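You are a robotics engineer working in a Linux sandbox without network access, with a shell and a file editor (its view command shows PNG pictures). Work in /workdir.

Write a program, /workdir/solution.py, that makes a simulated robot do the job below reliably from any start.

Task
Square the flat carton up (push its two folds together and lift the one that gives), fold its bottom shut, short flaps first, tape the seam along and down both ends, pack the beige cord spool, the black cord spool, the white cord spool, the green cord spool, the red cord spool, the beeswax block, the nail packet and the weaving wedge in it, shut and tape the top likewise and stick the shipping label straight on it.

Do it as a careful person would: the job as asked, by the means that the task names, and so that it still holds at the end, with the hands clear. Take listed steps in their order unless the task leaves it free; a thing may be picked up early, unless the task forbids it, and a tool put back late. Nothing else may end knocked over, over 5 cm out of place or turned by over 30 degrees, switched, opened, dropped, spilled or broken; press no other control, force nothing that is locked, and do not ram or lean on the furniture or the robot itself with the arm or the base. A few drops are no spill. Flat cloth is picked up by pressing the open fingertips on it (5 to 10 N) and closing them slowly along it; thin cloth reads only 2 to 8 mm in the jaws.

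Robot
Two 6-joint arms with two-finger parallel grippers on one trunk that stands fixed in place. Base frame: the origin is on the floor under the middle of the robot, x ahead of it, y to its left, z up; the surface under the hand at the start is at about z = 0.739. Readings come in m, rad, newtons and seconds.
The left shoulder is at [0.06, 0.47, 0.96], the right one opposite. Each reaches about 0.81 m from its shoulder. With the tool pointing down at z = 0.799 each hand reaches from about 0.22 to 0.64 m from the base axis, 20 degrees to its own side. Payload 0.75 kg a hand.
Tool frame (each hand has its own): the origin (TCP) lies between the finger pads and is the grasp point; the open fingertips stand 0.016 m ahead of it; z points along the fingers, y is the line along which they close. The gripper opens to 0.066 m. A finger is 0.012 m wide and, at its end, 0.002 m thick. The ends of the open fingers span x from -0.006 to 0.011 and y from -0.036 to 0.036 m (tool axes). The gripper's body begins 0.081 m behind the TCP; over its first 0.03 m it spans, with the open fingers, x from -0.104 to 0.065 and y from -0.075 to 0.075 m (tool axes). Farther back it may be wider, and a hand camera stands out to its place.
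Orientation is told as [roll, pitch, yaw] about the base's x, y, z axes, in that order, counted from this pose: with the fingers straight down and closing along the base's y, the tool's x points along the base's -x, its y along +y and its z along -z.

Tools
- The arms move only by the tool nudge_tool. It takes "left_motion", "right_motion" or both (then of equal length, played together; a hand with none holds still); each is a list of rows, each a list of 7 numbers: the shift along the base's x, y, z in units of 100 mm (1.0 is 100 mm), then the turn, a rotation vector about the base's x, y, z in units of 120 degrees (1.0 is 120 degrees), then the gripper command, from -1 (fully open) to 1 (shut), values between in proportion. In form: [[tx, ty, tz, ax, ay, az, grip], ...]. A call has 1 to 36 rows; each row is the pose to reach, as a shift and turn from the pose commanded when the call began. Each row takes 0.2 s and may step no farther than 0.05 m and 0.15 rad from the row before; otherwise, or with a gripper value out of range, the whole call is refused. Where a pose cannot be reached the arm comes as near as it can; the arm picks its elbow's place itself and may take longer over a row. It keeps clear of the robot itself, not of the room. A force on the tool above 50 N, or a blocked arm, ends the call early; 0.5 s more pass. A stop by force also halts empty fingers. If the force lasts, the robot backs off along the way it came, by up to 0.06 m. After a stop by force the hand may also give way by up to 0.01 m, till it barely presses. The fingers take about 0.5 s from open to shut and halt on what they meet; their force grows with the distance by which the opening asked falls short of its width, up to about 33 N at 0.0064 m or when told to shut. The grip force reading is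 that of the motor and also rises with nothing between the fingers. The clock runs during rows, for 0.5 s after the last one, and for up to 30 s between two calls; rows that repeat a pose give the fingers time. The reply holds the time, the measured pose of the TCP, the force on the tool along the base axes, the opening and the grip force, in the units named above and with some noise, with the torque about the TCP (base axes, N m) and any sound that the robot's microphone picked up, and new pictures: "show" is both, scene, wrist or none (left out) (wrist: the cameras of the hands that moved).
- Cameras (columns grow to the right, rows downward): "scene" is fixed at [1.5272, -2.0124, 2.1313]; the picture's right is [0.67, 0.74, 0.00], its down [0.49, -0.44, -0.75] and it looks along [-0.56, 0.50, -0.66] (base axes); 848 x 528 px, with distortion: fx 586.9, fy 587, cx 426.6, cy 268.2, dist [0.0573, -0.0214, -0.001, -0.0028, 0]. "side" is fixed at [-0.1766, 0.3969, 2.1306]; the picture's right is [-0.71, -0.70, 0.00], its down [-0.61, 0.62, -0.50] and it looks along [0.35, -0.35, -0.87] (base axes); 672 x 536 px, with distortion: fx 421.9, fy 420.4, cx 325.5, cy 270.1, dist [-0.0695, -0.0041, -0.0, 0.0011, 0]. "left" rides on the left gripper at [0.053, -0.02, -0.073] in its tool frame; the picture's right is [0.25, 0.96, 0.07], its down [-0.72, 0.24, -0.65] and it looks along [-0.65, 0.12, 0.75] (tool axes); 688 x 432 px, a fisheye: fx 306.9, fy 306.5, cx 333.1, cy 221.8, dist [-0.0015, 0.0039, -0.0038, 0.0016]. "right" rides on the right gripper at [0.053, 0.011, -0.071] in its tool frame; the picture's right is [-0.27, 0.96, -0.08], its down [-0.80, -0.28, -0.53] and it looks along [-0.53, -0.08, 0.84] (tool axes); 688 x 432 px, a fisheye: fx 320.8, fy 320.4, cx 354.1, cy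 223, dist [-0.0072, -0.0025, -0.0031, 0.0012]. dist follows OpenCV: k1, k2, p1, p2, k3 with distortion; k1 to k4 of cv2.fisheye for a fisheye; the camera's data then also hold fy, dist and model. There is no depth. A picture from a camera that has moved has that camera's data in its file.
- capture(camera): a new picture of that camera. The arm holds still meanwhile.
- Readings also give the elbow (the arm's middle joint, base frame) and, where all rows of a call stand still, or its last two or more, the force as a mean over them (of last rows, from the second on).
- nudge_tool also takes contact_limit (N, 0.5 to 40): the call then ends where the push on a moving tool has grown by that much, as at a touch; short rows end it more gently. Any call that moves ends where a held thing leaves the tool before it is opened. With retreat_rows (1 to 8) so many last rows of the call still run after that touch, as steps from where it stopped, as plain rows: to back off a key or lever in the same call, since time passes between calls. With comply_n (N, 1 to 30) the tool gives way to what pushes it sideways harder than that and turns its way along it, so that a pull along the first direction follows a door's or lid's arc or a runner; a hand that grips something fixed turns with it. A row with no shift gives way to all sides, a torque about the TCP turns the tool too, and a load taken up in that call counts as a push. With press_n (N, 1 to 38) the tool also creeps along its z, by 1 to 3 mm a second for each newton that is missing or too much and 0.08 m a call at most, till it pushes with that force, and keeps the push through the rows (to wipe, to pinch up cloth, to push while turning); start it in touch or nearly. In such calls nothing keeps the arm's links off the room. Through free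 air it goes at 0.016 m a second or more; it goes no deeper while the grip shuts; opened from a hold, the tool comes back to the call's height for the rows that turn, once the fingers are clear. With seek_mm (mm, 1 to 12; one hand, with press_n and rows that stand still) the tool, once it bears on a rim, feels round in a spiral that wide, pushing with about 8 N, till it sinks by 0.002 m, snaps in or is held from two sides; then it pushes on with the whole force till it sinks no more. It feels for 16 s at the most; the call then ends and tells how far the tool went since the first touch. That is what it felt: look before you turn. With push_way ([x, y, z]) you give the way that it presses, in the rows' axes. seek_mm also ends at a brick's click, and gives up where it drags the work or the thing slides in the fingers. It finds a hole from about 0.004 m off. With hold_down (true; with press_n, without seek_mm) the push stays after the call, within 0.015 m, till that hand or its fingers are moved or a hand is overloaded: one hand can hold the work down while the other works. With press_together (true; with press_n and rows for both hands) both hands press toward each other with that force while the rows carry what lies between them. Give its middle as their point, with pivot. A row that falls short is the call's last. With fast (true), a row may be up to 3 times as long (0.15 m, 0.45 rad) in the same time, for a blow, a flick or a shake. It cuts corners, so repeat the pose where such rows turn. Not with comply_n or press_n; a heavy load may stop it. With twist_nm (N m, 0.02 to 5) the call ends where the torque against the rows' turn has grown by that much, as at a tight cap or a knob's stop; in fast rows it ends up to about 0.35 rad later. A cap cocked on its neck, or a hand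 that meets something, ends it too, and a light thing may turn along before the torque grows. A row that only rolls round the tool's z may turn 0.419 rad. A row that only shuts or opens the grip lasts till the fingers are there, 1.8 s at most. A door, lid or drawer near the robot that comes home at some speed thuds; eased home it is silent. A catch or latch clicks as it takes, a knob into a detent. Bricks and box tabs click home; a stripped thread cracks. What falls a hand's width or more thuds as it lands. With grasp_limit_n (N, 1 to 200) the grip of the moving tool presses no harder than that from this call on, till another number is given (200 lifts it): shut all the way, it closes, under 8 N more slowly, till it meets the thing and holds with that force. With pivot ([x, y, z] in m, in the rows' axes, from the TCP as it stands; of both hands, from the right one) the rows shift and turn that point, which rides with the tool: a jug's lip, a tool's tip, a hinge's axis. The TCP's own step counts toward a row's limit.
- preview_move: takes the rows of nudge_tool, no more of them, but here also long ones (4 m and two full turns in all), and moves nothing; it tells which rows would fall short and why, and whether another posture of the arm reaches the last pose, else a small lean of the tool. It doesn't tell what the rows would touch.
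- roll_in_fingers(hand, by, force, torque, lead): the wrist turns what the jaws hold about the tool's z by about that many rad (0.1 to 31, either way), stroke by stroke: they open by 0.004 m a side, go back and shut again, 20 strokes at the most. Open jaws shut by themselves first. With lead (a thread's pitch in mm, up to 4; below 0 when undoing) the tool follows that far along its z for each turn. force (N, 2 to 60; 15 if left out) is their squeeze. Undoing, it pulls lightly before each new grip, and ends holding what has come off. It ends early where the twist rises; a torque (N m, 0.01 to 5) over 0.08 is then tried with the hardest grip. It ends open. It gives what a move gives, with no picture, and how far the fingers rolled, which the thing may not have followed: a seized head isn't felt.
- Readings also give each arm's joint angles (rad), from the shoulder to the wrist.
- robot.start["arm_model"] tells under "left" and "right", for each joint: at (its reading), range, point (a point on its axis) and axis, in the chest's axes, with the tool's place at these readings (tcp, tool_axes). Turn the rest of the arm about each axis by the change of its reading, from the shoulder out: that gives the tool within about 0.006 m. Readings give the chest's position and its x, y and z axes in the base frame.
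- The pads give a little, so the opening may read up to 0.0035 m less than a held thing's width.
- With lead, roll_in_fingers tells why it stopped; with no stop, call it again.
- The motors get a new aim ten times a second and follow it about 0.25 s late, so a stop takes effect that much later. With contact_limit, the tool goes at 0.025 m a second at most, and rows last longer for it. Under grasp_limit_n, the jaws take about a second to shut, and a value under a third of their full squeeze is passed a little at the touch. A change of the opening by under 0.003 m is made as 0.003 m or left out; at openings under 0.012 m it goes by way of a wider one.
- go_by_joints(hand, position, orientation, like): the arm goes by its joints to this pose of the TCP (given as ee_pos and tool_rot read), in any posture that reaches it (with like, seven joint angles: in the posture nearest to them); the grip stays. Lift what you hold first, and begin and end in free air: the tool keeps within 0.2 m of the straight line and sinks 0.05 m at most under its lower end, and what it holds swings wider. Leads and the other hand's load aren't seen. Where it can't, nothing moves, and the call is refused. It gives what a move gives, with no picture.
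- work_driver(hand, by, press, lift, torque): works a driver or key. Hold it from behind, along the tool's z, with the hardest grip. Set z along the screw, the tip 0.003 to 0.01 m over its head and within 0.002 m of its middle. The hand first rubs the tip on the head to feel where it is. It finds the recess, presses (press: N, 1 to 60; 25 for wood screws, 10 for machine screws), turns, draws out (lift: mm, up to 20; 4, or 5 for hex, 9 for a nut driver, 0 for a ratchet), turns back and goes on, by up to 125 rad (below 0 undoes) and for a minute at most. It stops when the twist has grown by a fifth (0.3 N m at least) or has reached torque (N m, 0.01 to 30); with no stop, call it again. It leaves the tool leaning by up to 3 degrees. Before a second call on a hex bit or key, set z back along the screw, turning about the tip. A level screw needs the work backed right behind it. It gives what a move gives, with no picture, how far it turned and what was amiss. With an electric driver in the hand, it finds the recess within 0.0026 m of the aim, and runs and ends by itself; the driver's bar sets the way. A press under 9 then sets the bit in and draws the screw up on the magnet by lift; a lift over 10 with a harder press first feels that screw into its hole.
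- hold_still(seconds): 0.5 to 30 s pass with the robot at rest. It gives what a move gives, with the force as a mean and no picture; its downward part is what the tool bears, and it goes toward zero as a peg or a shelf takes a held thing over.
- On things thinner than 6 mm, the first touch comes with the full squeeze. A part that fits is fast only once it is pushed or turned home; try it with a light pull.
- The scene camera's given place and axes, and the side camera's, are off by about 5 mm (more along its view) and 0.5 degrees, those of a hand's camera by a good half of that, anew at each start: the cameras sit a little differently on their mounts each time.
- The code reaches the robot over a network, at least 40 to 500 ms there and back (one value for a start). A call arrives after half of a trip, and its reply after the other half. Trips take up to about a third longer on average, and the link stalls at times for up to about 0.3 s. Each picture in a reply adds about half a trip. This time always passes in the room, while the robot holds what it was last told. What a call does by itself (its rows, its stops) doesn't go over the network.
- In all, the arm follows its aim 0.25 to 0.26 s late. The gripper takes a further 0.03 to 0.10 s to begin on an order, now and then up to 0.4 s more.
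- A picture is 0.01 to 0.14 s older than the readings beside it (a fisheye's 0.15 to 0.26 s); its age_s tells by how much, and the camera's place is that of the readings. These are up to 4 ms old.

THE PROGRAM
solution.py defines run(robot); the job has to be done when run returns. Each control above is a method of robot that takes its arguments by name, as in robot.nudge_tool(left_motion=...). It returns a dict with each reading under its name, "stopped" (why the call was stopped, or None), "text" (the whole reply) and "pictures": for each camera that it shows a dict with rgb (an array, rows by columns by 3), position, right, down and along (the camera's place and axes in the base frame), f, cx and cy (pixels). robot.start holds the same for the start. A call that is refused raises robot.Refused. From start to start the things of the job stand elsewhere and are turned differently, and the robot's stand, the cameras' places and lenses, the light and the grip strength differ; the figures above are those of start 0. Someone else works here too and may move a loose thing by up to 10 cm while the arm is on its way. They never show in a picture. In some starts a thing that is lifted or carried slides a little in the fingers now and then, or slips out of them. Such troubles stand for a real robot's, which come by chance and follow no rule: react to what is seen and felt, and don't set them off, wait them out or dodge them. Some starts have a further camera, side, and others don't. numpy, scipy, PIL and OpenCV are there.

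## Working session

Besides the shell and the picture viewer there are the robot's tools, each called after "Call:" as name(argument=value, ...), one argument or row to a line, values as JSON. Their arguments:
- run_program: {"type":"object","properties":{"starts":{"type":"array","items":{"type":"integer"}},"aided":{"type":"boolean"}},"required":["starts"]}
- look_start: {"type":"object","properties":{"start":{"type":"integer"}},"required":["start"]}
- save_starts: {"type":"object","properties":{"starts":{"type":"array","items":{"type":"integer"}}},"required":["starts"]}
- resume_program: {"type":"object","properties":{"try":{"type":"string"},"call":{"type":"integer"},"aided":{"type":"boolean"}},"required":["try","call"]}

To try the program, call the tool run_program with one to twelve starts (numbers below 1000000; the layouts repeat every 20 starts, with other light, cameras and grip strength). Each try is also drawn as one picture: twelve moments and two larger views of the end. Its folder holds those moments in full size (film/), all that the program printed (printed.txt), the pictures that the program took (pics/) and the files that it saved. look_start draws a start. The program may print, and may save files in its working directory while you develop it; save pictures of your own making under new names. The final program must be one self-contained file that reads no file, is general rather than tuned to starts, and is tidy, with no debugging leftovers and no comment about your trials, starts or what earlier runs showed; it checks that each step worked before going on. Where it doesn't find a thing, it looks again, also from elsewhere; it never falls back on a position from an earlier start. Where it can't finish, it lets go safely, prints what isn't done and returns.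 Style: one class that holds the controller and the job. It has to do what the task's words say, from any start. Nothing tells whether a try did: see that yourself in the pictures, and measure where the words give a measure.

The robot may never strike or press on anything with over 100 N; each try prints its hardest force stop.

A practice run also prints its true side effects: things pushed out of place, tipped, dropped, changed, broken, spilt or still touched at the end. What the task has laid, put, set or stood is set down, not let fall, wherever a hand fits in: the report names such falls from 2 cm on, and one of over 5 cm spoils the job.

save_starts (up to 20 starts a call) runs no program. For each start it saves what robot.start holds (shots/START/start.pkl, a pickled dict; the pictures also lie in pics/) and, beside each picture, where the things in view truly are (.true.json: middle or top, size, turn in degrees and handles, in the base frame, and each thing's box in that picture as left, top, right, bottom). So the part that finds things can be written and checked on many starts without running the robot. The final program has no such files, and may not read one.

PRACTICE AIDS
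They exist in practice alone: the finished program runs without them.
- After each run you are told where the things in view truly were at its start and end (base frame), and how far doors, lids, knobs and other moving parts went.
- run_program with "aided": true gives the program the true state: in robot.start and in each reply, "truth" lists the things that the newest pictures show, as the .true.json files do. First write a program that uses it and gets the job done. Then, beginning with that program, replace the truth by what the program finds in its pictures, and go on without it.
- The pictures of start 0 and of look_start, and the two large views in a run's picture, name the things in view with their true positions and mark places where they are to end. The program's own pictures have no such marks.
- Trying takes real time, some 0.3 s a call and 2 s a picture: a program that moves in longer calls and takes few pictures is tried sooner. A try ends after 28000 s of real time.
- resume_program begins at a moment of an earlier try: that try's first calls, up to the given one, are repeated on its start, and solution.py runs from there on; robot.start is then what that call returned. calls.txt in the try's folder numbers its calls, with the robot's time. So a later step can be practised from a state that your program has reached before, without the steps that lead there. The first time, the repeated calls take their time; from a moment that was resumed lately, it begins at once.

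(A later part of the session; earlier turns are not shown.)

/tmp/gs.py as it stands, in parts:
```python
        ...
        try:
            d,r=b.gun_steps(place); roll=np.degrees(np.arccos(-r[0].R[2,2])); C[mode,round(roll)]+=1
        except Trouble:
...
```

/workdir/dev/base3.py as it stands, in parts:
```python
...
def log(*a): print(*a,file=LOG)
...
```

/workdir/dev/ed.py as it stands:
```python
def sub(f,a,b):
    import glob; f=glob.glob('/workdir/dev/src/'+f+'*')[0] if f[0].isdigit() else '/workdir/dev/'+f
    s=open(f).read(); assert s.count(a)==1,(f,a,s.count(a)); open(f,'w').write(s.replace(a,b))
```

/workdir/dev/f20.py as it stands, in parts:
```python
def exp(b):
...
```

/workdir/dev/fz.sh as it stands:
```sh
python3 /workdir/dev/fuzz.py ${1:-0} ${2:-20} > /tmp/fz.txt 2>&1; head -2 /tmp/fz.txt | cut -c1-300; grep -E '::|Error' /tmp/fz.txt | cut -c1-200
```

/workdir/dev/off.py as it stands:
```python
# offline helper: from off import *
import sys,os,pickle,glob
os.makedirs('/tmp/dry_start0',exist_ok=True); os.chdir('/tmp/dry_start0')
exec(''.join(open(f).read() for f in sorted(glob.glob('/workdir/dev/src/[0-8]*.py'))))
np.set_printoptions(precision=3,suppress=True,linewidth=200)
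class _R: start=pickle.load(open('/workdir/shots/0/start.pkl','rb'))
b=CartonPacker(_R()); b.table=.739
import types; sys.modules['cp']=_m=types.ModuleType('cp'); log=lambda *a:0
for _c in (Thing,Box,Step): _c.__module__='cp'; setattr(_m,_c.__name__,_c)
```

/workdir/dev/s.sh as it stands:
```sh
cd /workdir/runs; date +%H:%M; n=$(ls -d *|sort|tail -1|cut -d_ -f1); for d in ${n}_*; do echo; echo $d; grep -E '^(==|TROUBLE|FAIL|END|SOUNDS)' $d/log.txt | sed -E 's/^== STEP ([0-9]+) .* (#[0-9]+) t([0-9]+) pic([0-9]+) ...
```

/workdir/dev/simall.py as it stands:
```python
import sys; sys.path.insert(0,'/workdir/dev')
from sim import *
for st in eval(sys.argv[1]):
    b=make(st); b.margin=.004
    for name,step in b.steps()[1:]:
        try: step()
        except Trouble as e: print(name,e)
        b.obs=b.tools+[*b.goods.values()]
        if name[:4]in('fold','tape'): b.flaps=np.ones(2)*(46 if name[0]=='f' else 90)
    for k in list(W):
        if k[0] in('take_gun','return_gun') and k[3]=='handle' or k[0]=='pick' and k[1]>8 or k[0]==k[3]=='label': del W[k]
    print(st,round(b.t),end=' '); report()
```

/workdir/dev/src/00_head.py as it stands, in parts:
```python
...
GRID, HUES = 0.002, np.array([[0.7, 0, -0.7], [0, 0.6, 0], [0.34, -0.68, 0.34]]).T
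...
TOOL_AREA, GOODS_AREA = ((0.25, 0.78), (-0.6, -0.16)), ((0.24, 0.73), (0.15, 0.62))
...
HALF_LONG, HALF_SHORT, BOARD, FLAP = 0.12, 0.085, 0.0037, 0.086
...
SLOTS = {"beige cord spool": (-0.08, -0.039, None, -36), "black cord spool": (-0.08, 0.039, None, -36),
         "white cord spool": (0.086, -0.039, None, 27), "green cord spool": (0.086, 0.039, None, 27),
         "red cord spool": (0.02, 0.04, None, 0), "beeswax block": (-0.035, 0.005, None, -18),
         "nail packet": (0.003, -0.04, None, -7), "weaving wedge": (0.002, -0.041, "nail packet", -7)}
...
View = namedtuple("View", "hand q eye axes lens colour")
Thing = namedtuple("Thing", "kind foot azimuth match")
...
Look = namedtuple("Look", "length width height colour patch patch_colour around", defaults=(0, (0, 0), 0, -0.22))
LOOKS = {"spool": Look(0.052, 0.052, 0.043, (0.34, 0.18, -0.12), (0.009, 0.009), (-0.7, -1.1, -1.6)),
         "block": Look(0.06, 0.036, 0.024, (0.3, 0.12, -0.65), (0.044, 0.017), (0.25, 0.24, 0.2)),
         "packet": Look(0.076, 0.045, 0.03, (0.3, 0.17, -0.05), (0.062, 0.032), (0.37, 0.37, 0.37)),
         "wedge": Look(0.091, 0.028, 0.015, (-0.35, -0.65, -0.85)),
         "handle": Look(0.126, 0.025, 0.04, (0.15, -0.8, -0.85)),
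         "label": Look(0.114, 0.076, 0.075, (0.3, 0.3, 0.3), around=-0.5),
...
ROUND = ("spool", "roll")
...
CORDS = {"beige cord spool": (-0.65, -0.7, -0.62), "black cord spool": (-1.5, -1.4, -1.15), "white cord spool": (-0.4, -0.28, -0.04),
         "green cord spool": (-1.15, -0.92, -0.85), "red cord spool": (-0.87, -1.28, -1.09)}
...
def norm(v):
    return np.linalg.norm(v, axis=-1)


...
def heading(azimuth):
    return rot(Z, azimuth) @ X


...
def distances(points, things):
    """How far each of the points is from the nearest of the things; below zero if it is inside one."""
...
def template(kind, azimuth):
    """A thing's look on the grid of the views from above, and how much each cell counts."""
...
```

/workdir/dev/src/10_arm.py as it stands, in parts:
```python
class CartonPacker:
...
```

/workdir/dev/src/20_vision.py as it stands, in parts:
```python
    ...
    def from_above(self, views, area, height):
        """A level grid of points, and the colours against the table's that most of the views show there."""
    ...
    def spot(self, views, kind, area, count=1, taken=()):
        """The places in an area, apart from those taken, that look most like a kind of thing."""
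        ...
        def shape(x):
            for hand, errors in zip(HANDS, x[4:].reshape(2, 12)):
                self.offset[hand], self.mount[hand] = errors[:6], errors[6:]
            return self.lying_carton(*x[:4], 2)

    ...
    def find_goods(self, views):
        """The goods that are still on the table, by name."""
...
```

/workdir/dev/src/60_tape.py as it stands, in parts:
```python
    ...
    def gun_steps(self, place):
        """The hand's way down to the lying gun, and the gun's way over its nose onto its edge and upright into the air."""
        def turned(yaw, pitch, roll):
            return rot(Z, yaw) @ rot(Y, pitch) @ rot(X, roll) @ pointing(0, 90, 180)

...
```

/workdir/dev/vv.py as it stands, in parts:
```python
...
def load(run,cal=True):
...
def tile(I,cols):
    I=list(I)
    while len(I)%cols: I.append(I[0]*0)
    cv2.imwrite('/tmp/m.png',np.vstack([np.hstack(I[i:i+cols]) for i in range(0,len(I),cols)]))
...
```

```bash
cd /workdir; cat > /tmp/e.py <<'E'
import sys; sys.path.insert(0,'/workdir/dev')
from ed import sub
sub('60','def gun_steps(self, place):','def gun_steps(self, place, pitch):')
sub('60','for roll in range(6, 24, 2):','for roll in range(6, 31, 2):')
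sub('60','turned(yaw, -16, roll + 30 * up)','turned(yaw, pitch * (1 - 3 * up), roll + 30 * up)')
sub('60','self.gun_steps(place)','self.gun_steps(place, SEATING_TURN)')
sub('60','self.gun_steps((place + seen) / 2)','self.gun_steps((place + seen) / 2, SEATING_TURN)')
sub('60','self.gun_steps(self.gun_home)','self.gun_steps(self.gun_home, 0)')
sub('60','down[2]._replace(R=rise[0].R, gap=0, push=-4 * Z)','rise[0]._replace(push=-4 * Z)')
sub('60','right=rise[:3]','right=rise[1:3]')
sub('60','< 0.028:','< 0.034:')
sub('00','TAPE_START = (-0.166, 0.04, -25)','TAPE_START, SEATING_TURN = (-0.166, 0.04, -25), -16')
E
python3 /tmp/e.py; sed -i 's/b.gun_steps(place)/b.gun_steps(place,-16*(1-mode))/' /tmp/gs.py; python3 /tmp/gs.py | head -4; python3 - <<'E'
import json,glob
L=[]
for st in range(20):
    for f in glob.glob(f'/workdir/shots/{st}/pics/*scene*.true.json')[:1]:
        T=json.load(open(f)); T=T if isinstance(T,list) else T.get('things',T)
        for t in T:
            if t['name']=='red tape gun': L.append((st,[round(x,2) for x in t['handles'][0][:2]],t['yaw']))
print(L)
E
```

```text
[(20, 0.32, -0.43, 7), (21, 0.37, -0.39, 8), (23, 0.42, -0.36, -37), (24, 0.36, -0.45, -11), (26, 0.41, -0.42, -28), (28, 0.34, -0.45, 6), (29, 0.38, -0.4, 15), (30, 0.34, -0.41, 11)]
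[((0, 10), 14), ((0, 12), 29), ((0, 14), 10), ((0, 16), 2), ((0, 18), 25), ((0, 20), 19), ((0, 22), 4), ((0, 6), 266), ((0, 8), 31), ((1, 10), 5), ((1, 12), 2), ((1, 6), 334), ((1, 8), 59)]
[[-3.054  3.054]
 [-1.815  1.222]
[]
```

```bash
cd /workdir; cat dev/gf.py | head -40; cat dev/vv.py | head -40; python3 - <<'E'
import pickle,numpy as np
O=pickle.load(open('/workdir/dev/obs2.pkl','rb'))
for kind in('spool','block','packet','wedge'):
    P=np.array([t[1][:2] for st in O for t in O[st][1] if t[0]==kind]); print(kind,P.min(0),P.max(0))
O=pickle.load(open('/workdir/dev/obs.pkl','rb'))
print([(st,*t[1][:2].round(2).tolist(),round(t[2])) for st in O for t in O[st][1] if t[0]=='handle'])
E
```

```text
# evaluate find_goods on logged views: gf.py [run:a-b ...]
import sys; sys.path.insert(0,'/workdir/dev')
from vv import *
A=[(a.split(':')[0],range(*map(int,a.split(':')[1].split('-')))) for a in sys.argv[1:]] or [(f'063_start{s}',range(21,28)) for s in STARTS]+[(f'068_start{s}',range(20,26)) for s in(2,7,11)]
CC=[]
for run,idx in A:
    b,V,T=load(run); vs=[V[i] for i in idx]; T={}
    for i in idx: T.update(b.TT[i])
    b.flat=pickle.load(open('/workdir/dev/obs.pkl','rb'))[b.st][0] if run<'064' else [v['flat'] for v in pickle.load(open(f'/workdir/runs/{run}/state.pkl','rb')).values() if v['flat'] is not None][0]
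    t=time.time(); G=b.find_goods(vs); t=time.time()-t; out=[]
    for n in SLOTS:
        g=G[n]; m=min((k for k in SLOTS if k in T),key=lambda k:norm(T[k]['centre'][:2]-g.foot[:2])); d=norm(T[m]['centre'][:2]-g.foot[:2])
        out.append('%d%s'%(g.match*100,'!FAR' if d>.025 else '' if m==n else '!'+m[:3]))
        if n in CORDS: CC.append((run,m,b.cord_colour(vs,g)))
    print(run,*out,'%.1fs'%t)
pickle.dump(CC,open('/tmp/cc.pkl','wb'))
# offline views: from vv import *; b,V,T=load('063_start0')
import sys,time,json; sys.path.insert(0,'/workdir/dev')
import os; os.path.exists("/tmp/m.png") and os.remove("/tmp/m.png")
from off import *
def load(run,cal=True):
    st=int(run.split('start')[1]); L=pickle.load(open(f'/workdir/runs/{run}/log.pkl','rb'))[0]
    class R: start=pickle.load(open(f'/workdir/shots/{st%20}/start.pkl','rb'))
    b=CartonPacker(R()); b.st=st; V=[]; T={}; b.TT=[]
    for c,o,r in L:
        b.reading=o; b.robot.hold_still=lambda seconds:o; b.robot.capture=lambda camera:r; V.append(b.view(c) if c in HANDS else None); t={t['name']:t for t in r.get('truth') or []}; T.update(t); b.TT.append(t)
    b.rgb=[r['pictures'][c]['rgb'] for c,o,r in L]
    if cal:
        if run<'064': C=pickle.load(open('/workdir/dev/calib2.pkl','rb'))[st]
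        else: S=pickle.load(open(f'/workdir/runs/{run}/state.pkl','rb')); C=S[max(S)]
        b.offset,b.mount,b.table=C['offset'],C['mount'],C['table']
    return b,V,T
def show(b,V,idx,P=None,cols=4,sc=.5,crop=None):
    I=[]
    for i in idx:
        im=b.rgb[i][...,::-1].copy(); im[np.isnan(V[i].colour[...,0]),0]|=96
        if crop is not None:
            c=b.project(V[i],np.array(crop[0])); M=np.array([[sc,0,crop[1]/2-sc*c[0]],[0,sc,crop[1]/2-sc*c[1]]]); im=cv2.warpAffine(im,M,(crop[1],crop[1]),flags=cv2.INTER_CUBIC)
        else: M=np.array([[sc,0,0],[0,sc,0]]); im=cv2.resize(im,None,fx=sc,fy=sc,interpolation=cv2.INTER_AREA)
        if P is not None:
            for u,v in (b.project(V[i],P).reshape(-1,2)*sc+M[:,2]).round().astype(int):
                if 0<=u<im.shape[1] and 0<=v<im.shape[0]: im[v,u]=(0,255,0)
        cv2.putText(im,'%d:%d'%(b.st,i),(3,13),0,.45,(0,255,255),1); I.append(im)
    if cols: tile(I,cols)
    return I
def tile(I,cols):
    I=list(I)
    while len(I)%cols: I.append(I[0]*0)
    cv2.imwrite('/tmp/m.png',np.vstack([np.hstack(I[i:i+cols]) for i in range(0,len(I),cols)]))
STARTS=[0,1,2,3,4,6,7,8,11,12]
spool [0.259 0.257] [0.668 0.549]
block [0.462 0.261] [0.698 0.436]
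packet [0.411 0.25 ] [0.673 0.511]
wedge [0.517 0.19 ] [0.647 0.504]
[(0, 0.32, -0.43, 7), (1, 0.37, -0.39, 8), (2, 0.4, -0.4, 15), (3, 0.42, -0.36, -37), (4, 0.36, -0.45, -11), (6, 0.41, -0.42, -28), (7, 0.31, -0.46, 4), (8, 0.34, -0.45, 6), (11, 0.37, -0.44, 11), (12, 0.33, -0.45, 9)]
```

```bash
cd /workdir; python3 - <<'E'
import sys; sys.path.insert(0,'/workdir/dev')
from ed import sub
sub('60','pitch * (1 - 3 * up)','pitch')
E
cat > /tmp/w.py <<'E'
import sys; sys.path.insert(0,'/workdir/dev')
from vv import *
I=[]
for run in ('080_start34','080_start33','080_start32'):
    b,V,T=load(run); vs=V[20:26]
    P,pic=b.from_above(vs,GOODS_AREA,.015); rgb=np.exp(pic@np.linalg.inv(HUES))*130
    I.append(cv2.resize(np.clip(rgb,0,255).astype(np.uint8)[::-1,::-1,::-1],None,fx=1.2,fy=1.2))
    print([(t.foot[:2].round(3),t.azimuth,round(float(t.match),2)) for t in b.spot(vs,'wedge',GOODS_AREA,3)],T['weaving wedge']['centre'],T['weaving wedge']['size'])
tile(I,3)
E
python3 /tmp/w.py
```

```text
[(array([0.298, 0.506]), -90, 0.49), (array([0.65 , 0.562]), -5, 0.48), (array([0.286, 0.334]), 85, 0.47)] [0.38, -0.003, 0.788] [0.088, 0.027, 0.021]
[(array([0.636, 0.252]), 85, 0.63), (array([0.3  , 0.326]), 85, 0.48), (array([0.604, 0.37 ]), -80, 0.46)] [0.371, -0.017, 0.782] [0.09, 0.028, 0.022]
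[(array([0.596, 0.24 ]), -60, 0.87), (array([0.336, 0.198]), 0, 0.45), (array([0.54 , 0.164]), -90, 0.44)] [0.371, -0.001, 0.775] [0.09, 0.028, 0.02]
```

View /tmp/m.png

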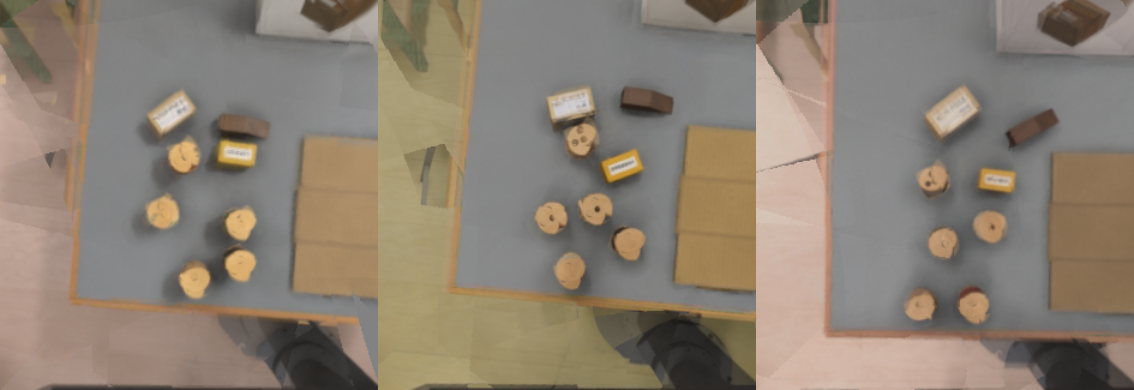

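```bash
cd /workdir; cat > dev/gw.py <<'E'
# goods matches on all survey views: best match / best far-away second match for block, packet, wedge
import sys; sys.path.insert(0,'/workdir/dev')
from vv import *
import types; sys.modules['cp']=_m=types.ModuleType('cp'); _m.Thing,_m.Box,_m.Step=Thing,Box,Step
if not os.path.exists('/tmp/gw.pkl'):
    D=[]; seen=set()
    for f in sorted(glob.glob('/workdir/runs/0[678]*_start*/log.pkl')):
        run=f.split('/')[-2]
        if run<'068' or not run.split('start')[1].isdigit() or run.split('start')[1] in seen or 'STEP 0' not in open(f[:-3]+'txt').read(): continue
        seen.add(run.split('start')[1]); b,V,T=load(run); T={}
        for i in range(20,26): T.update(b.TT[i])
        flat=[v['flat'] for v in pickle.load(open(f'/workdir/runs/{run}/state.pkl','rb')).values() if v['flat'] is not None][0]
        D.append((run,b.offset,b.mount,b.table,flat,[tuple(v) for v in V[20:26]],T))
    pickle.dump(D,open('/tmp/gw.pkl','wb'))
class R: start=pickle.load(open('/workdir/shots/0/start.pkl','rb'))
b=CartonPacker(R())
for run,b.offset,b.mount,b.table,b.flat,vs,T in pickle.load(open('/tmp/gw.pkl','rb')):
    vs=[View(*v) for v in vs]; sec={}; sp=CartonPacker.spot
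    def spot(v,kind,a,count=1,taken=()): r=sp(b,v,kind,a,count+1,taken); sec[kind]=r[-1]; return r[:-1]
    b.spot=spot; G=b.find_goods(vs); out=[]
    for n in SLOTS:
        g=G[n]; m=min((k for k in SLOTS if k in T),key=lambda k:norm(T[k]['centre'][:2]-g.foot[:2])); d=norm(T[m]['centre'][:2]-g.foot[:2])
        out.append('%d%s'%(g.match*100,'!FAR' if d>.025 else '' if m==n else '!'+m[:3])+('/%d'%(sec[g.kind].match*100) if n not in list(CORDS)[:4] else ''))
    print(run[9:],*out)
E
time python3 dev/gw.py
```

```text
11 87 86 90 84 86/42 89/36 85/43 62/38
2 81 90 90 94 88/35 71/38 82/45 73/51
7 67 79 80 58 76/33 86/46 75/41 64/44
20 86 80 89 71 79/42 87/47 73/46 67/40
21 83!whi 83 79!bei 90 79/43 94/40 76/59 87/51
23 90 95 85 91 82/39 79/52 87/49 77/41
24 79 89 89 90 81/33 54/43 83/50 65/52
26 82 77 89 89 82/42 82/41 79/55 63/40
28 90 85 89 83 74/39 82/44 82/39 72/38
29 89 90 84 79 85/39 92/38 80/44 70/51
30 81 88 75 84 79/39 87/42 67/44 77/51
31 83 86 90 85 87/41 92/44 87/47 75/41
32 86 92 92!gre 92!whi 83/47 89/41 80/46 86/43
33 92!gre 90 90 81!bei 93/38 86/43 77/39 63/47
34 84 83 92 84 88/37 77/50 86/43 48!FAR/48
real	1m54.790s
user	1m43.819s
sys	0m5.098s
```

```bash
cd /workdir; cat > /tmp/e.py <<'E'
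import sys; sys.path.insert(0,'/workdir/dev')
from ed import sub
sub('20','return points[40:-40, 40:-40], np','return points - height * Z, np')
sub('20','"""A level grid of points, and the colours against the table\'s that most of the views show there."""','"""A grid on the table, and the colours against the table\'s that most of the views show at a height over it."""')
sub('20','''        points, picture = self.from_above(views, area, LOOKS[kind].height)
        feet, azimuths = points - LOOKS[kind].height * Z, [0] if kind in ROUND else range(-90, 90, 5)
''','''        grid, picture = self.from_above(views, area, LOOKS[kind].height)
        picture[distances(grid, taken) < 0.006] = np.full(3, LOOKS[kind].around) @ HUES
        feet, azimuths = grid[40:-40, 40:-40], [0] if kind in ROUND else range(-90, 90, 5)
''')
E
python3 /tmp/e.py; time python3 dev/gw.py
```

```text
11 87 86 90 84 86/42 89/36 85/43 62/38
2 81 90 90 94 88/35 71/38 82/45 73/51
7 67 79 80 58 76/33 86/46 75/41 64/44
20 86 80 89 71 79/42 87/47 73/46 67/41
21 83!whi 83 79!bei 90 79/43 94/40 76/59 87/51
23 90 95 85 91 82/39 79/52 87/49 78/41
24 79 89 89 90 81/33 54/43 83/50 65/52
26 83 77 89 89 82/42 82/41 79/55 63/40
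28 90 85 89 83 74/39 82/44 82/39 72/39
29 89 90 84 79 85/39 92/38 80/44 70/51
30 81 88 75 84 79/39 87/42 67/44 77/51
31 83 86 90 85 87/41 92/44 87/47 75/44
32 86 92 92!gre 92!whi 83/47 89/41 80/46 86/43
33 92!gre 90 90 81!bei 93/38 86/43 78/39 63/47
34 84 83 92 84 88/37 77/50 86/43 50!FAR/48
real	1m28.096s
user	1m25.863s
sys	0m2.171s
```

```bash
cd /workdir; cat > /tmp/w.py <<'E'
import sys; sys.path.insert(0,'/workdir/dev')
from vv import *
class R: start=pickle.load(open('/workdir/shots/0/start.pkl','rb'))
b=CartonPacker(R()); D=[]
for run,b.offset,b.mount,b.table,b.flat,vs,T in pickle.load(open('/tmp/gw.pkl','rb')):
    vs=[View(*v) for v in vs]; D.append((run,b.flat,T,{k:b.from_above(vs,GOODS_AREA,LOOKS[k].height) for k in('wedge','block','packet','spool')}))
pickle.dump(D,open('/tmp/ab.pkl','wb'))
I=[]
for run,flat,T,P in D:
    g,pic=P['wedge']; t=T['weaving wedge']; f=g[40:-40,40:-40]; near=norm(f[...,:2]-t['centre'][:2])<.025
    M=np.nan_to_num([[cv2.matchTemplate(pic,l,w,mask=m) for w in(cv2.TM_CCOEFF_NORMED,cv2.TM_CCORR_NORMED)] for l,m in(template('wedge',a) for a in range(-90,90,5))])
    k,r,c=np.unravel_index((M.min(1)*near).argmax(),M[:,0].shape); d=distances(g,[Thing('wedge',f[r,c],k*5-90,1)]); rgb=pic@np.linalg.inv(HUES)
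    print(run[9:],M[k,:,r,c].round(2),np.median(rgb[d<-.003],0).round(2),np.mean(rgb[(d>.003)&(d<.01)],0).round(2))
    I.append(cv2.resize(np.clip(np.exp(rgb[r:r+81,c:c+81])*130,0,255).astype(np.uint8)[::-1,::-1,::-1],None,fx=1.5,fy=1.5))
tile(I,8)
E
python3 /tmp/w.py
```

```text
11 [0.63 0.88] [-0.26 -0.51 -0.72] [-0.14 -0.2  -0.25]
2 [0.74 0.92] [-0.37 -0.65 -0.79] [-0.18 -0.22 -0.24]
7 [0.64 0.88] [-0.46 -0.7  -0.9 ] [-0.2  -0.25 -0.3 ]
20 [0.68 0.9 ] [-0.43 -0.64 -0.82] [-0.28 -0.32 -0.35]
21 [0.87 0.96] [-0.57 -0.85 -1.28] [-0.41 -0.42 -0.44]
23 [0.78 0.92] [-0.13 -0.35 -0.57] [-0.2  -0.21 -0.21]
24 [0.66 0.9 ] [-0.32 -0.59 -0.78] [-0.26 -0.3  -0.33]
26 [0.63 0.88] [-0.31 -0.57 -0.83] [-0.18 -0.24 -0.3 ]
28 [0.73 0.92] [-0.43 -0.67 -0.91] [-0.24 -0.28 -0.31]
29 [0.7  0.91] [-0.35 -0.57 -0.72] [-0.27 -0.29 -0.3 ]
30 [0.78 0.92] [-0.41 -0.62 -0.75] [-0.26 -0.26 -0.27]
31 [0.76 0.92] [-0.3  -0.61 -1.02] [-0.32 -0.38 -0.44]
32 [0.86 0.95] [-0.35 -0.62 -0.79] [-0.2  -0.21 -0.21]
33 [0.63 0.88] [-0.4  -0.65 -0.86] [-0.23 -0.28 -0.32]
34 [0.37 0.77] [-0.09 -0.32 -0.52] [-0.17 -0.23 -0.33]
```

View /tmp/m.png

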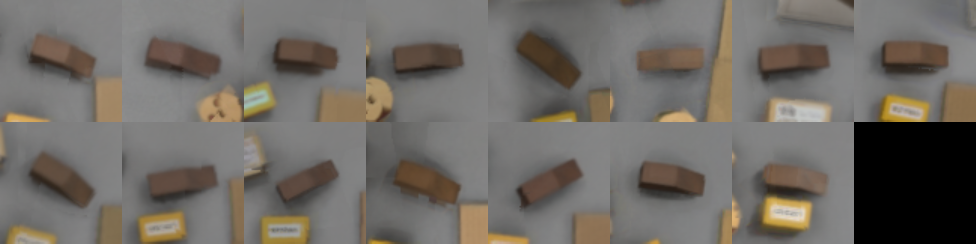

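```bash
cd /workdir; cat > /tmp/w.py <<'E'
import sys; sys.path.insert(0,'/workdir/dev')
from vv import *
import off
class R: start=pickle.load(open('/workdir/shots/0/start.pkl','rb'))
b=CartonPacker(R()); D=[]
for run,b.offset,b.mount,b.table,b.flat,vs,T in pickle.load(open('/tmp/gw.pkl','rb')):
    vs=[View(*v) for v in vs]; G=b.find_goods(vs); del G['weaving wedge']
    tk=[Thing("flat", b.flat[:3] - HALF_SHORT * heading(b.flat[3] + 90), b.flat[3], 1),*G.values()]
    D.append((run,[tuple(t) for t in tk],T,{h:b.from_above(vs,GOODS_AREA,h) for h in(.015,.02,.025)}))
pickle.dump(D,open('/tmp/ab.pkl','wb'))
E
python3 /tmp/w.py; cat > /tmp/w2.py <<'E'
import sys; sys.path.insert(0,'/workdir/dev')
from vv import *
D=pickle.load(open('/tmp/ab.pkl','rb'))
class R: start=pickle.load(open('/workdir/shots/0/start.pkl','rb'))
b=CartonPacker(R())
for look in eval(sys.argv[1]):
    LOOKS['wedge']=look=Look(*look); out=[]
    for run,tk,T,P in D:
        b.from_above=lambda v,a,h:(P[h][0],P[h][1].copy()); r=b.spot(0,'wedge',0,3,[Thing(*t) for t in tk]); ok=[norm(t.foot[:2]-T['weaving wedge']['centre'][:2])<.025 for t in r]
        out.append((max([0]+[t.match for t,o in zip(r,ok) if o]),max(t.match for t,o in zip(r,ok) if not o)))
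    out=np.array(out); print(look[:4],'true',np.sort(out[:,0])[[0,1,2,7]].round(2),'false',np.sort(out[:,1])[[7,-2,-1]].round(2),'margin',np.sort(out@[1,-1])[:3].round(2),flush=True)
E
python3 /tmp/w2.py '[(.091,.028,.02,(-.35,-.65,-.85)),(.091,.028,.025,(-.35,-.65,-.85)),(.091,.031,.02,(-.35,-.65,-.85)),(.091,.028,.02,(-.15,-.45,-.7)),(.091,.031,.02,(-.15,-.45,-.7)),(.091,.031,.015,(-.15,-.45,-.7))]'
```

```text
(0.091, 0.028, 0.02, (-0.35, -0.65, -0.85)) true [0.5  0.62 0.63 0.71] false [0.47 0.53 0.53] margin [0.   0.15 0.17]
(0.091, 0.028, 0.025, (-0.35, -0.65, -0.85)) true [0.   0.52 0.63 0.72] false [0.51 0.55 0.6 ] margin [-0.6  -0.01  0.16]
(0.091, 0.031, 0.02, (-0.35, -0.65, -0.85)) true [0.53 0.64 0.65 0.76] false [0.46 0.54 0.55] margin [0.07 0.18 0.22]
(0.091, 0.028, 0.02, (-0.15, -0.45, -0.7)) true [0.   0.55 0.57 0.66] false [0.49 0.56 0.61] margin [-0.56  0.03  0.05]
(0.091, 0.031, 0.02, (-0.15, -0.45, -0.7)) true [0.5  0.57 0.61 0.7 ] false [0.47 0.55 0.57] margin [-0.03  0.08  0.12]
(0.091, 0.031, 0.015, (-0.15, -0.45, -0.7)) true [0.   0.59 0.61 0.7 ] false [0.48 0.55 0.59] margin [-0.59  0.07  0.12]
```

```bash
cd /workdir; cat >> /tmp/w2.py <<'E'
I=[]
for run,tk,T,P in D:
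    b.from_above=lambda v,a,h:(P[h][0],P[h][1]); r=b.spot(0,'wedge',0,2,[Thing(*t) for t in tk]); g,pic=P[look.height]
    for t in r[(run[9:]!='34'):]:
        i,j=np.unravel_index(norm(g-t.foot).argmin(),g.shape[:2]); rgb=pic@np.linalg.inv(HUES)
        im=cv2.resize(np.clip(np.exp(rgb[i-40:i+41,j-40:j+41])*130,0,255).astype(np.uint8)[::-1,::-1,::-1],None,fx=1.5,fy=1.5); cv2.putText(im,'%.2f %d'%(t.match,t.azimuth),(2,12),0,.45,(0,255,255)); I.append(im)
tile(I,8)
E
python3 /tmp/w2.py '[(.091,.034,.02,(-.45,-.7,-.9)),(.091,.034,.015,(-.45,-.7,-.9)),(.091,.031,.02,(-.45,-.7,-.9))]'
```

```text
(0.091, 0.034, 0.02, (-0.45, -0.7, -0.9)) true [0.58 0.69 0.7  0.78] false [0.46 0.57 0.59] margin [0.12 0.18 0.26]
(0.091, 0.034, 0.015, (-0.45, -0.7, -0.9)) true [0.58 0.69 0.71 0.78] false [0.42 0.58 0.58] margin [0.11 0.18 0.26]
(0.091, 0.031, 0.02, (-0.45, -0.7, -0.9)) true [0.54 0.65 0.67 0.76] false [0.47 0.56 0.59] margin [0.07 0.15 0.21]
```

View /tmp/m.png

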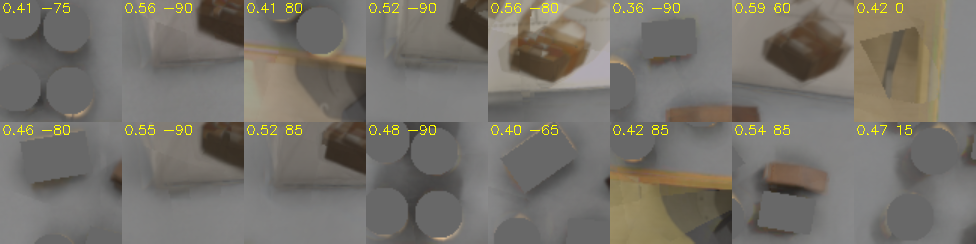

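```bash
cd /workdir; cat > /tmp/e.py <<'E'
import sys; sys.path.insert(0,'/workdir/dev')
from ed import sub
sub('00','body[..., None] < 0, look.colour','body[..., None] < 0.002, look.colour')
sub('00','np.float32(body < 0.01)','np.float32(body < 0.012)')
sub('00','0.015, (-0.35, -0.65, -0.85)','0.018, (-0.45, -0.7, -0.9)')
E
python3 /tmp/e.py; python3 dev/gw.py
```

```text
11 85 86 87 83 85/47 85/37 79/43 65/39
2 81 92 90 95 88/35 79/37 77/43 81/52
7 71 82 84 62 79/36 84/46 76/41 66/39
20 89 83 92 73 84/44 77/48 65/43 74/47
21 83!whi 83 80!bei 90 80/48 86/42 79/55 87/56
23 92 96 86 94 84/46 80/52 90/43 74/34
24 75 82 83 83 74/33 64/43 84/49 73/56
26 85 78 87 88 83/46 84/38 69/51 65/42
28 83 79 83 78 70/45 84/44 78/44 76/42
29 89 90 84 78 85/45 87/39 78/41 76/53
30 86 92 77 89 83/37 91/40 68/40 76/50
31 81 83 86 82 86/49 88/46 81/46 77/47
32 81 85 86!gre 87!whi 76/50 83/39 84/42 85/37
33 87!gre 84 86 78!bei 87/38 90/43 71/39 66/41
34 79 77 85 78 82/40 77/47 80/42 54/46
```

```bash
cd /workdir; cat > /tmp/e.py <<'E'
import sys; sys.path.insert(0,'/workdir/dev')
from ed import sub
sub('00','body[..., None] < 0.002, look.colour','body[..., None] < 0, look.colour')
sub('00','np.float32(body < 0.012)','np.float32(body < 0.01)')
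sub('00','Look(0.091, 0.028, 0.018','Look(0.091, 0.033, 0.018')
sub('70','if not 0.8 < width','if not 0.7 < width')
E
python3 /tmp/e.py; grep -h -A1 '^weaving' runs/0[678]*/log.txt | grep width | sort | tr '\n' ' '; echo; sh dev/fz.sh 0 30; python3 dev/simall.py '[3,6]' | cut -c1-900; cat dev/mk3.sh dev/f19.py
```

```text
width 0.0 width 0.0254 width 0.0258 width 0.0268 width 0.0273 width 0.0283 width 0.0284 width 0.0286 width 0.0287 width 0.0323 width 0.0324 width 0.0342 

3 1403 crack_open 7 l spool 2 st 3 | crack_open 9 l spool 2 st 3 | crack_open 14 l spool 2 st 3 | open_up 19 l spool 3 st 3 | fold_long_flaps 30 l HAND 2 st  | take_label 21 r label -11 st 3 | take_label 22 r label -11 st 3 | take_label 23 r label -1 st 3 | 
6 1425 turn_over 11 r feeder 1 st 6 | turn_over 15 r feeder 3 st 6 | fold_long_flaps 30 l HAND 2 st  | take_label 21 r label -11 st 6 | take_label 22 r label -11 st 6 | take_label 23 r label -1 st 6 | 
cd /workdir; cat dev/src/[0-8]*.py dev/base3.py dev/$1.py > solution.py; python3 dev/dry3.py $2
def exp(b):
    if not b.dry: b.go()
```

```bash
cd /workdir; sh dev/mk3.sh f19 0
```

```text
dry END 0
```

Call:
run_program(
  starts=[31,33,43],
  aided=true,
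)

```text
start 31: the program ran to its end; ended at 1783 s after 740 calls; force stops 1, the hardest at 50 N; side effects: none; picture: runs/084_start31/film.png
truly, at the start (base frame, m): flat carton middle [0.445, 0.098, 0.739], turned -89.0 degrees; beige cord spool middle [0.322, 0.342, 0.757], turned -84.0 degrees; flat carton inside top [0.401, 0.097, 0.825], turned -89.0 degrees; black cord spool middle [0.421, 0.413, 0.757], turned -47.0 degrees; white cord spool middle [0.498, 0.418, 0.757], turned -9.0 degrees; green cord spool middle [0.325, 0.413, 0.757], turned 54.0 degrees; red cord spool middle [0.406, 0.348, 0.757], turned 126.0 degrees; beeswax block middle [0.502, 0.314, 0.749], turned -100.0 degrees; nail packet middle [0.628, 0.395, 0.752], turned -69.0 degrees; weaving wedge middle [0.604, 0.262, 0.747], turned -107.0 degrees; shipping label middle [0.603, -0.284, 0.812], turned -89.0 degrees; flat carton back bottom flap middle [0.355, -0.074, 0.748], turned to 0.0 degrees (shut 90.0, open 0.0); flat carton front bottom flap middle [0.351, 0.096, 0.739], turned to 0.0 degrees (shut 90.0, open 0.0); flat carton left bottom flap middle [0.355, 0.131, 0.746], turned to 0.0 degrees (shut 90.0, open 0.0); flat carton back wall middle [0.449, -0.072, 0.748], turned to 178.0 degrees (shut 90.0, open 0.0); flat carton left wall middle [0.444, 0.133, 0.746], turned to 2.0 degrees (shut 90.0, open 0.0)
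truly, at the end (base frame, m): beige cord spool middle [0.386, -0.105, 0.764], turned -65.0 degrees; flat carton inside top [0.397, -0.012, 0.745], turned -69.0 degrees; black cord spool middle [0.467, -0.074, 0.764], turned -52.0 degrees; white cord spool middle [0.324, 0.056, 0.764], turned -60.0 degrees; green cord spool middle [0.405, 0.089, 0.764], turned 2.0 degrees; red cord spool middle [0.43, 0.02, 0.762], turned 69.0 degrees; beeswax block middle [0.417, -0.04, 0.755], turned -75.0 degrees; nail packet middle [0.339, -0.025, 0.758], turned -72.0 degrees; weaving wedge middle [0.359, -0.028, 0.783], turned -72.0 degrees; shipping label middle [0.358, -0.032, 0.842], turned 21.0 degrees; flat carton back top flap middle [0.357, -0.029, 0.84], turned to 90.1 degrees (shut 90.0, open 0.0); flat carton left top flap middle [0.369, 0.061, 0.836], turned to 89.9 degrees (shut 90.0, open 0.0); flat carton right top flap middle [0.426, -0.086, 0.836], turned to 89.9 degrees (shut 90.0, open 0.0); flat carton left wall middle [0.353, 0.101, 0.789], turned to 89.5 degrees (shut 90.0, open 0.0); flat carton back wall middle [0.317, -0.044, 0.789], turned to 90.5 degrees (shut 90.0, open 0.0); flat carton front top flap middle [0.438, 0.004, 0.84], turned to 90.1 degrees (shut 90.0, open 0.0)
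truly, parts that move: flat carton back bottom flap turns from 90 (shut) to 0 (open) degrees: 0 at the start, 0 to 90.3 on the way, 90 at the end; flat carton front bottom flap turns from 90 (shut) to 0 (open) degrees: 0 at the start, 0 to 90.3 on the way, 90 at the end; flat carton left bottom flap turns from 90 (shut) to 0 (open) degrees: 0 at the start, 0 to 106.3 on the way, 89.7 at the end; flat carton back wall turns from 90 (shut) to 0 (open) degrees: 178 at the start, 45 to 178 on the way, 90.5 at the end; flat carton left wall turns from 90 (shut) to 0 (open) degrees: 2 at the start, 2 to 135 on the way, 89.5 at the end; flat carton right bottom flap turns from 90 (shut) to 0 (open) degrees: -0 at the start, -0 to 91.5 on the way, 89.7 at the end; flat carton back top flap turns from 90 (shut) to 0 (open) degrees: 0 at the start, 0 to 90.3 on the way, 90.1 at the end; flat carton front top flap turns from 90 (shut) to 0 (open) degrees: 0 at the start, 0 to 90.3 on the way, 90.1 at the end

start 33: the program ran to its end; ended at 1844 s after 742 calls; force stops 0; side effects: none; picture: runs/084_start33/film.png
truly, at the start (base frame, m): flat carton middle [0.462, 0.072, 0.74], turned -95.0 degrees; beige cord spool middle [0.573, 0.362, 0.761], turned -103.0 degrees; flat carton inside top [0.418, 0.076, 0.827], turned -95.0 degrees; black cord spool middle [0.409, 0.285, 0.761], turned -73.0 degrees; white cord spool middle [0.363, 0.377, 0.761], turned -13.0 degrees; green cord spool middle [0.464, 0.339, 0.761], turned 88.0 degrees; red cord spool middle [0.449, 0.409, 0.761], turned 118.0 degrees; beeswax block middle [0.534, 0.294, 0.75], turned -69.0 degrees; nail packet middle [0.632, 0.379, 0.752], turned -77.0 degrees; weaving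 wedge middle [0.647, 0.247, 0.749], turned -97.0 degrees; shipping label middle [0.578, -0.324, 0.813], turned -95.0 degrees; flat carton back bottom flap middle [0.354, -0.089, 0.75], turned to 0.0 degrees (shut 90.0, open 0.0); flat carton front bottom flap middle [0.369, 0.081, 0.74], turned to 0.0 degrees (shut 90.0, open 0.0); flat carton right bottom flap middle [0.355, -0.124, 0.743], turned to -0.0 degrees (shut 90.0, open 0.0); flat carton left bottom flap middle [0.376, 0.115, 0.747], turned to 0.0 degrees (shut 90.0, open 0.0); flat carton back wall middle [0.447, -0.097, 0.75], turned to 178.0 degrees (shut 90.0, open 0.0)
truly, at the end (base frame, m): beige cord spool middle [0.407, 0.075, 0.768], turned -54.0 degrees; black cord spool middle [0.467, -0.078, 0.768], turned -79.0 degrees; white cord spool middle [0.322, 0.042, 0.768], turned -49.0 degrees; green cord spool middle [0.383, -0.104, 0.768], turned 75.0 degrees; red cord spool middle [0.437, 0.014, 0.766], turned 56.0 degrees; beeswax block middle [0.414, -0.056, 0.757], turned -70.0 degrees; weaving wedge middle [0.358, -0.045, 0.793], turned -70.0 degrees; shipping label middle [0.36, -0.041, 0.843], turned 22.0 degrees; flat carton back top flap middle [0.353, -0.036, 0.841], turned to 90.2 degrees (shut 90.0, open 0.0); flat carton left top flap middle [0.364, 0.054, 0.837], turned to 89.9 degrees (shut 90.0, open 0.0); flat carton right top flap middle [0.424, -0.092, 0.837], turned to 90.0 degrees (shut 90.0, open 0.0); flat carton left wall middle [0.347, 0.093, 0.791], turned to 89.8 degrees (shut 90.0, open 0.0); flat carton back wall middle [0.313, -0.053, 0.791], turned to 90.2 degrees (shut 90.0, open 0.0); flat carton front top flap middle [0.434, -0.002, 0.841], turned to 90.2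 degrees (shut 90.0, open 0.0); flat carton right wall middle [0.44, -0.132, 0.791], turned to 89.8 degrees (shut 90.0, open 0.0)
truly, parts that move: flat carton back bottom flap turns from 90 (shut) to 0 (open) degrees: 0 at the start, 0 to 90.3 on the way, 90 at the end; flat carton front bottom flap turns from 90 (shut) to 0 (open) degrees: 0 at the start, 0 to 90.3 on the way, 90 at the end; flat carton right bottom flap turns from 90 (shut) to 0 (open) degrees: -0 at the start, -0 to 101.7 on the way, 89.7 at the end; flat carton left bottom flap turns from 90 (shut) to 0 (open) degrees: 0 at the start, 0 to 98.6 on the way, 89.7 at the end; flat carton back wall turns from 90 (shut) to 0 (open) degrees: 178 at the start, 45 to 178 on the way, 90.2 at the end; flat carton left wall turns from 90 (shut) to 0 (open) degrees: 2 at the start, 2 to 135 on the way, 89.8 at the end; flat carton back top flap turns from 90 (shut) to 0 (open) degrees: 0 at the start, 0 to 90.3 on the way, 90.2 at the end; flat carton right wall turns from 90 (shut) to 0 (open) degrees: 2 at the start, 2 to 135 on the way, 89.8 at the end

start 43: the program ran to its end; ended at 1583 s after 557 calls; force stops 0; side effects: none; picture: runs/084_start43/film.png
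truly, at the start (base frame, m): flat carton middle [0.458, 0.104, 0.744], turned -97.0 degrees; beige cord spool middle [0.557, 0.399, 0.763], turned -100.0 degrees; flat carton inside top [0.414, 0.11, 0.831], turned -97.0 degrees; black cord spool middle [0.459, 0.385, 0.763], turned -62.0 degrees; white cord spool middle [0.329, 0.388, 0.763], turned 26.0 degrees; green cord spool middle [0.421, 0.277, 0.763], turned 36.0 degrees; red cord spool middle [0.537, 0.479, 0.763], turned 126.0 degrees; beeswax block middle [0.622, 0.322, 0.754], turned 97.0 degrees; nail packet middle [0.423, 0.511, 0.758], turned 27.0 degrees; weaving wedge middle [0.517, 0.281, 0.753], turned 91.0 degrees; shipping label middle [0.635, -0.277, 0.818], turned -101.0 degrees; flat carton back bottom flap middle [0.343, -0.052, 0.754], turned to 0.0 degrees (shut 90.0, open 0.0); flat carton back wall middle [0.436, -0.064, 0.754], turned to 178.0 degrees (shut 90.0, open 0.0); flat carton front bottom flap middle [0.365, 0.116, 0.744], turned to 0.0 degrees (shut 90.0, open 0.0); flat carton left bottom flap middle [0.373, 0.15, 0.751], turned to 0.0 degrees (shut 90.0, open 0.0); flat carton left wall middle [0.462, 0.139, 0.751], turned to 2.0 degrees (shut 90.0, open 0.0)
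truly, at the end (base frame, m): flat carton middle [0.392, -0.099, 0.879], turned -27.0 degrees; beige cord spool middle [0.557, 0.399, 0.763], turned -100.0 degrees; flat carton inside top [0.431, -0.021, 0.924], turned -27.0 degrees; black cord spool middle [0.459, 0.385, 0.763], turned -62.0 degrees; white cord spool middle [0.329, 0.388, 0.763], turned 26.0 degrees; green cord spool middle [0.421, 0.277, 0.763], turned 36.0 degrees; red cord spool middle [0.537, 0.479, 0.763], turned 126.0 degrees; beeswax block middle [0.622, 0.322, 0.754], turned 97.0 degrees; nail packet middle [0.423, 0.511, 0.758], turned 27.0 degrees; weaving wedge middle [0.517, 0.281, 0.753], turned 91.0 degrees; shipping label middle [0.635, -0.277, 0.818], turned -101.0 degrees; red tape gun middle [0.505, -0.406, 0.771], turned -37.0 degrees; flat carton front bottom flap middle [0.411, -0.06, 0.93], turned to 90.1 degrees (shut 90.0, open 0.0); label feeder middle [0.66, -0.282, 0.78], turned -101.0 degrees; flat carton right bottom flap middle [0.503, -0.056, 0.926], turned to 89.8 degrees (shut 90.0, open 0.0)
truly, parts that move: flat carton back bottom flap turns from 90 (shut) to 0 (open) degrees: 0 at the start, 0 to 90.3 on the way, 90.1 at the end; flat carton back wall turns from 90 (shut) to 0 (open) degrees: 178 at the start, 45 to 178 on the way, 91 at the end; flat carton front bottom flap turns from 90 (shut) to 0 (open) degrees: 0 at the start, 0 to 90.3 on the way, 90.1 at the end; flat carton left bottom flap turns from 90 (shut) to 0 (open) degrees: 0 at the start, 0 to 99 on the way, 89.8 at the end; flat carton left wall turns from 90 (shut) to 0 (open) degrees: 2 at the start, 2 to 135 on the way, 89 at the end; flat carton right bottom flap turns from 90 (shut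) to 0 (open) degrees: -0 at the start, -0 to 99 on the way, 89.8 at the end; flat carton back top flap turns from 90 (shut) to 0 (open) degrees: 0 at the start, -2.5 to 0 on the way, -1.1 at the end; flat carton front top flap turns from 90 (shut) to 0 (open) degrees: 0 at the start, 0 to 1.3 on the way, 0.9 at the end
```

```bash
cd /workdir; sh dev/s.sh | cut -c1-260; for s in 31 33 43; do echo $s; grep -E '^(gap|gun |WHOLE|tape )' runs/084_start$s/log.txt | cut -c1-130; done
```

```text
00:29

084_start31
S0#1p0 S1#90p26 TROUBLE #102 square_up 803 open_up 768 crack_open 750 Troublestopped in row 6 left hand: the force on the tool passed its limit at 50 N the readings are from after the st S2#160p34 S3#197p40 SOUNDS  snap S4#317p62 S5#356p70 S6#395p78 S7#412p80 
084_start33
S0#1p0 S1#90p26 S2#134p32 S3#171p38 SOUNDS r snap S4#293p60 S5#332p68 S6#351p70 S7#368p72 S8#385p74 S9#402p76 TROUBLE #406 pack 1217 pick 1177 Troublethe red cord spool is not where it was S10#466p89 S11#483p91 S12#500p93 S13#517p95 S14#583p109 SOUNDS r snap S
084_start43
S0#1p0 S1#90p26 S2#131p32 S3#168p38 TROUBLE #238 tape 1140 tape_seam 1117 lay_tape 1090 Troublethe tape does not stick to the wall TROUBLE #343 tape 1140 tape_seam 1117 lay_tape 1090 Troublethe tape does not stick to the wall TROUBLE #448 tape 1140 tape_seam 1
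31
gun at [ 0.415 -0.435  9.863] 0.96
gap 0.0226
gap 0.0217 [-0.002  0.004 -0.004]
gap 0.0217
gun [0. 2. 4.] [-0.  0.  0.] 0.75
WHOLE True
gun [0. 1. 4.] [ 0. -1.  2.] 0.79
tape [100.0, 93.0, 92.0, 94.0, 93.0, 91.0, 92.0, 92.0, 92.0, 92.0, 89.0, 89.0, 96.0, 96.0, nan, nan]
gun at [ 0.418 -0.441  9.512] 0.96
gap 0.0226
gap 0.0217 [-0.003  0.004 -0.004]
gap 0.0217
gun [-0.  1.  2.] [ 0. -0.  0.] 0.71
WHOLE True
gun [1. 1. 2.] [-0. -1.  4.] 0.78
tape [96.0, 92.0, 92.0, 91.0, 90.0, 91.0, 89.0, 90.0, 88.0, 87.0, 89.0, 88.0, 76.0, 75.0, nan, nan]
33
gun at [ 0.379 -0.449  3.802] 0.93
gap 0.0226
gap 0.0216 [ 0.001  0.007 -0.002]
gap 0.0216
gun [-4.  1.  4.] [-1.  2.  1.] 0.65
WHOLE True
gun [-5. -0.  4.] [-0.  1.  1.] 0.65
tape [144.0, 140.0, 139.0, 139.0, 142.0, 143.0, 144.0, 146.0, 148.0, 148.0, 154.0, 154.0, 207.0, 197.0, 79.0, 89.0]
gun at [ 0.385 -0.457  1.872] 0.94
gap 0.0232
gap 0.0218 [-0.002  0.    -0.004]
gap 0.0218
gun [-5. -1.  7.] [3. 1. 0.] 0.47
WHOLE True
gun [ 1. -0.  3.] [ 0. -1.  1.] 0.7
tape [132.0, 128.0, 134.0, 134.0, 139.0, 140.0, 144.0, 146.0, 146.0, 155.0, 153.0, 156.0, 144.0, 136.0, 98.0, 102.0]
43
gun at [  0.459  -0.396 -38.777] 0.94
gap 0.022
gap 0.022 [ 0.     0.004 -0.003]
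gap 0.022
gun [-0.  0. -0.] [-0. -3.  1.] 0.74
WHOLE True
gun [ 7. -0.  0.] [ 2. -4.  1.] 0.65
gun at [  0.461  -0.401 -34.763] 0.95
gap 0.0226
gap 0.0229 [-0.003 -0.    -0.006]
gap 0.0217
gun [-1.  1. 10.] [-1.  0.  1.] 0.76
WHOLE False
gun [ 5.  0. 11.] [1. 0. 1.] 0.69
gun at [  0.459  -0.396 -41.712] 0.95
gap 0.0223
gap 0.022 [-0.002  0.004 -0.005]
gap 0.022
gun [2. 1. 0.] [-0. -3.  0.] 0.74
WHOLE True
gun [10. -0.  3.] [ 1. -1.  1.] 0.6
gun at [  0.459  -0.399 -37.667] 0.96
gap 0.022
gap 0.022 [-0.002  0.002 -0.006]
gap 0.022
gun [ 0.  1. -0.] [-1. -2.  1.] 0.74
WHOLE True
gun [7. 0. 1.] [ 1. -4.  1.] 0.65
```

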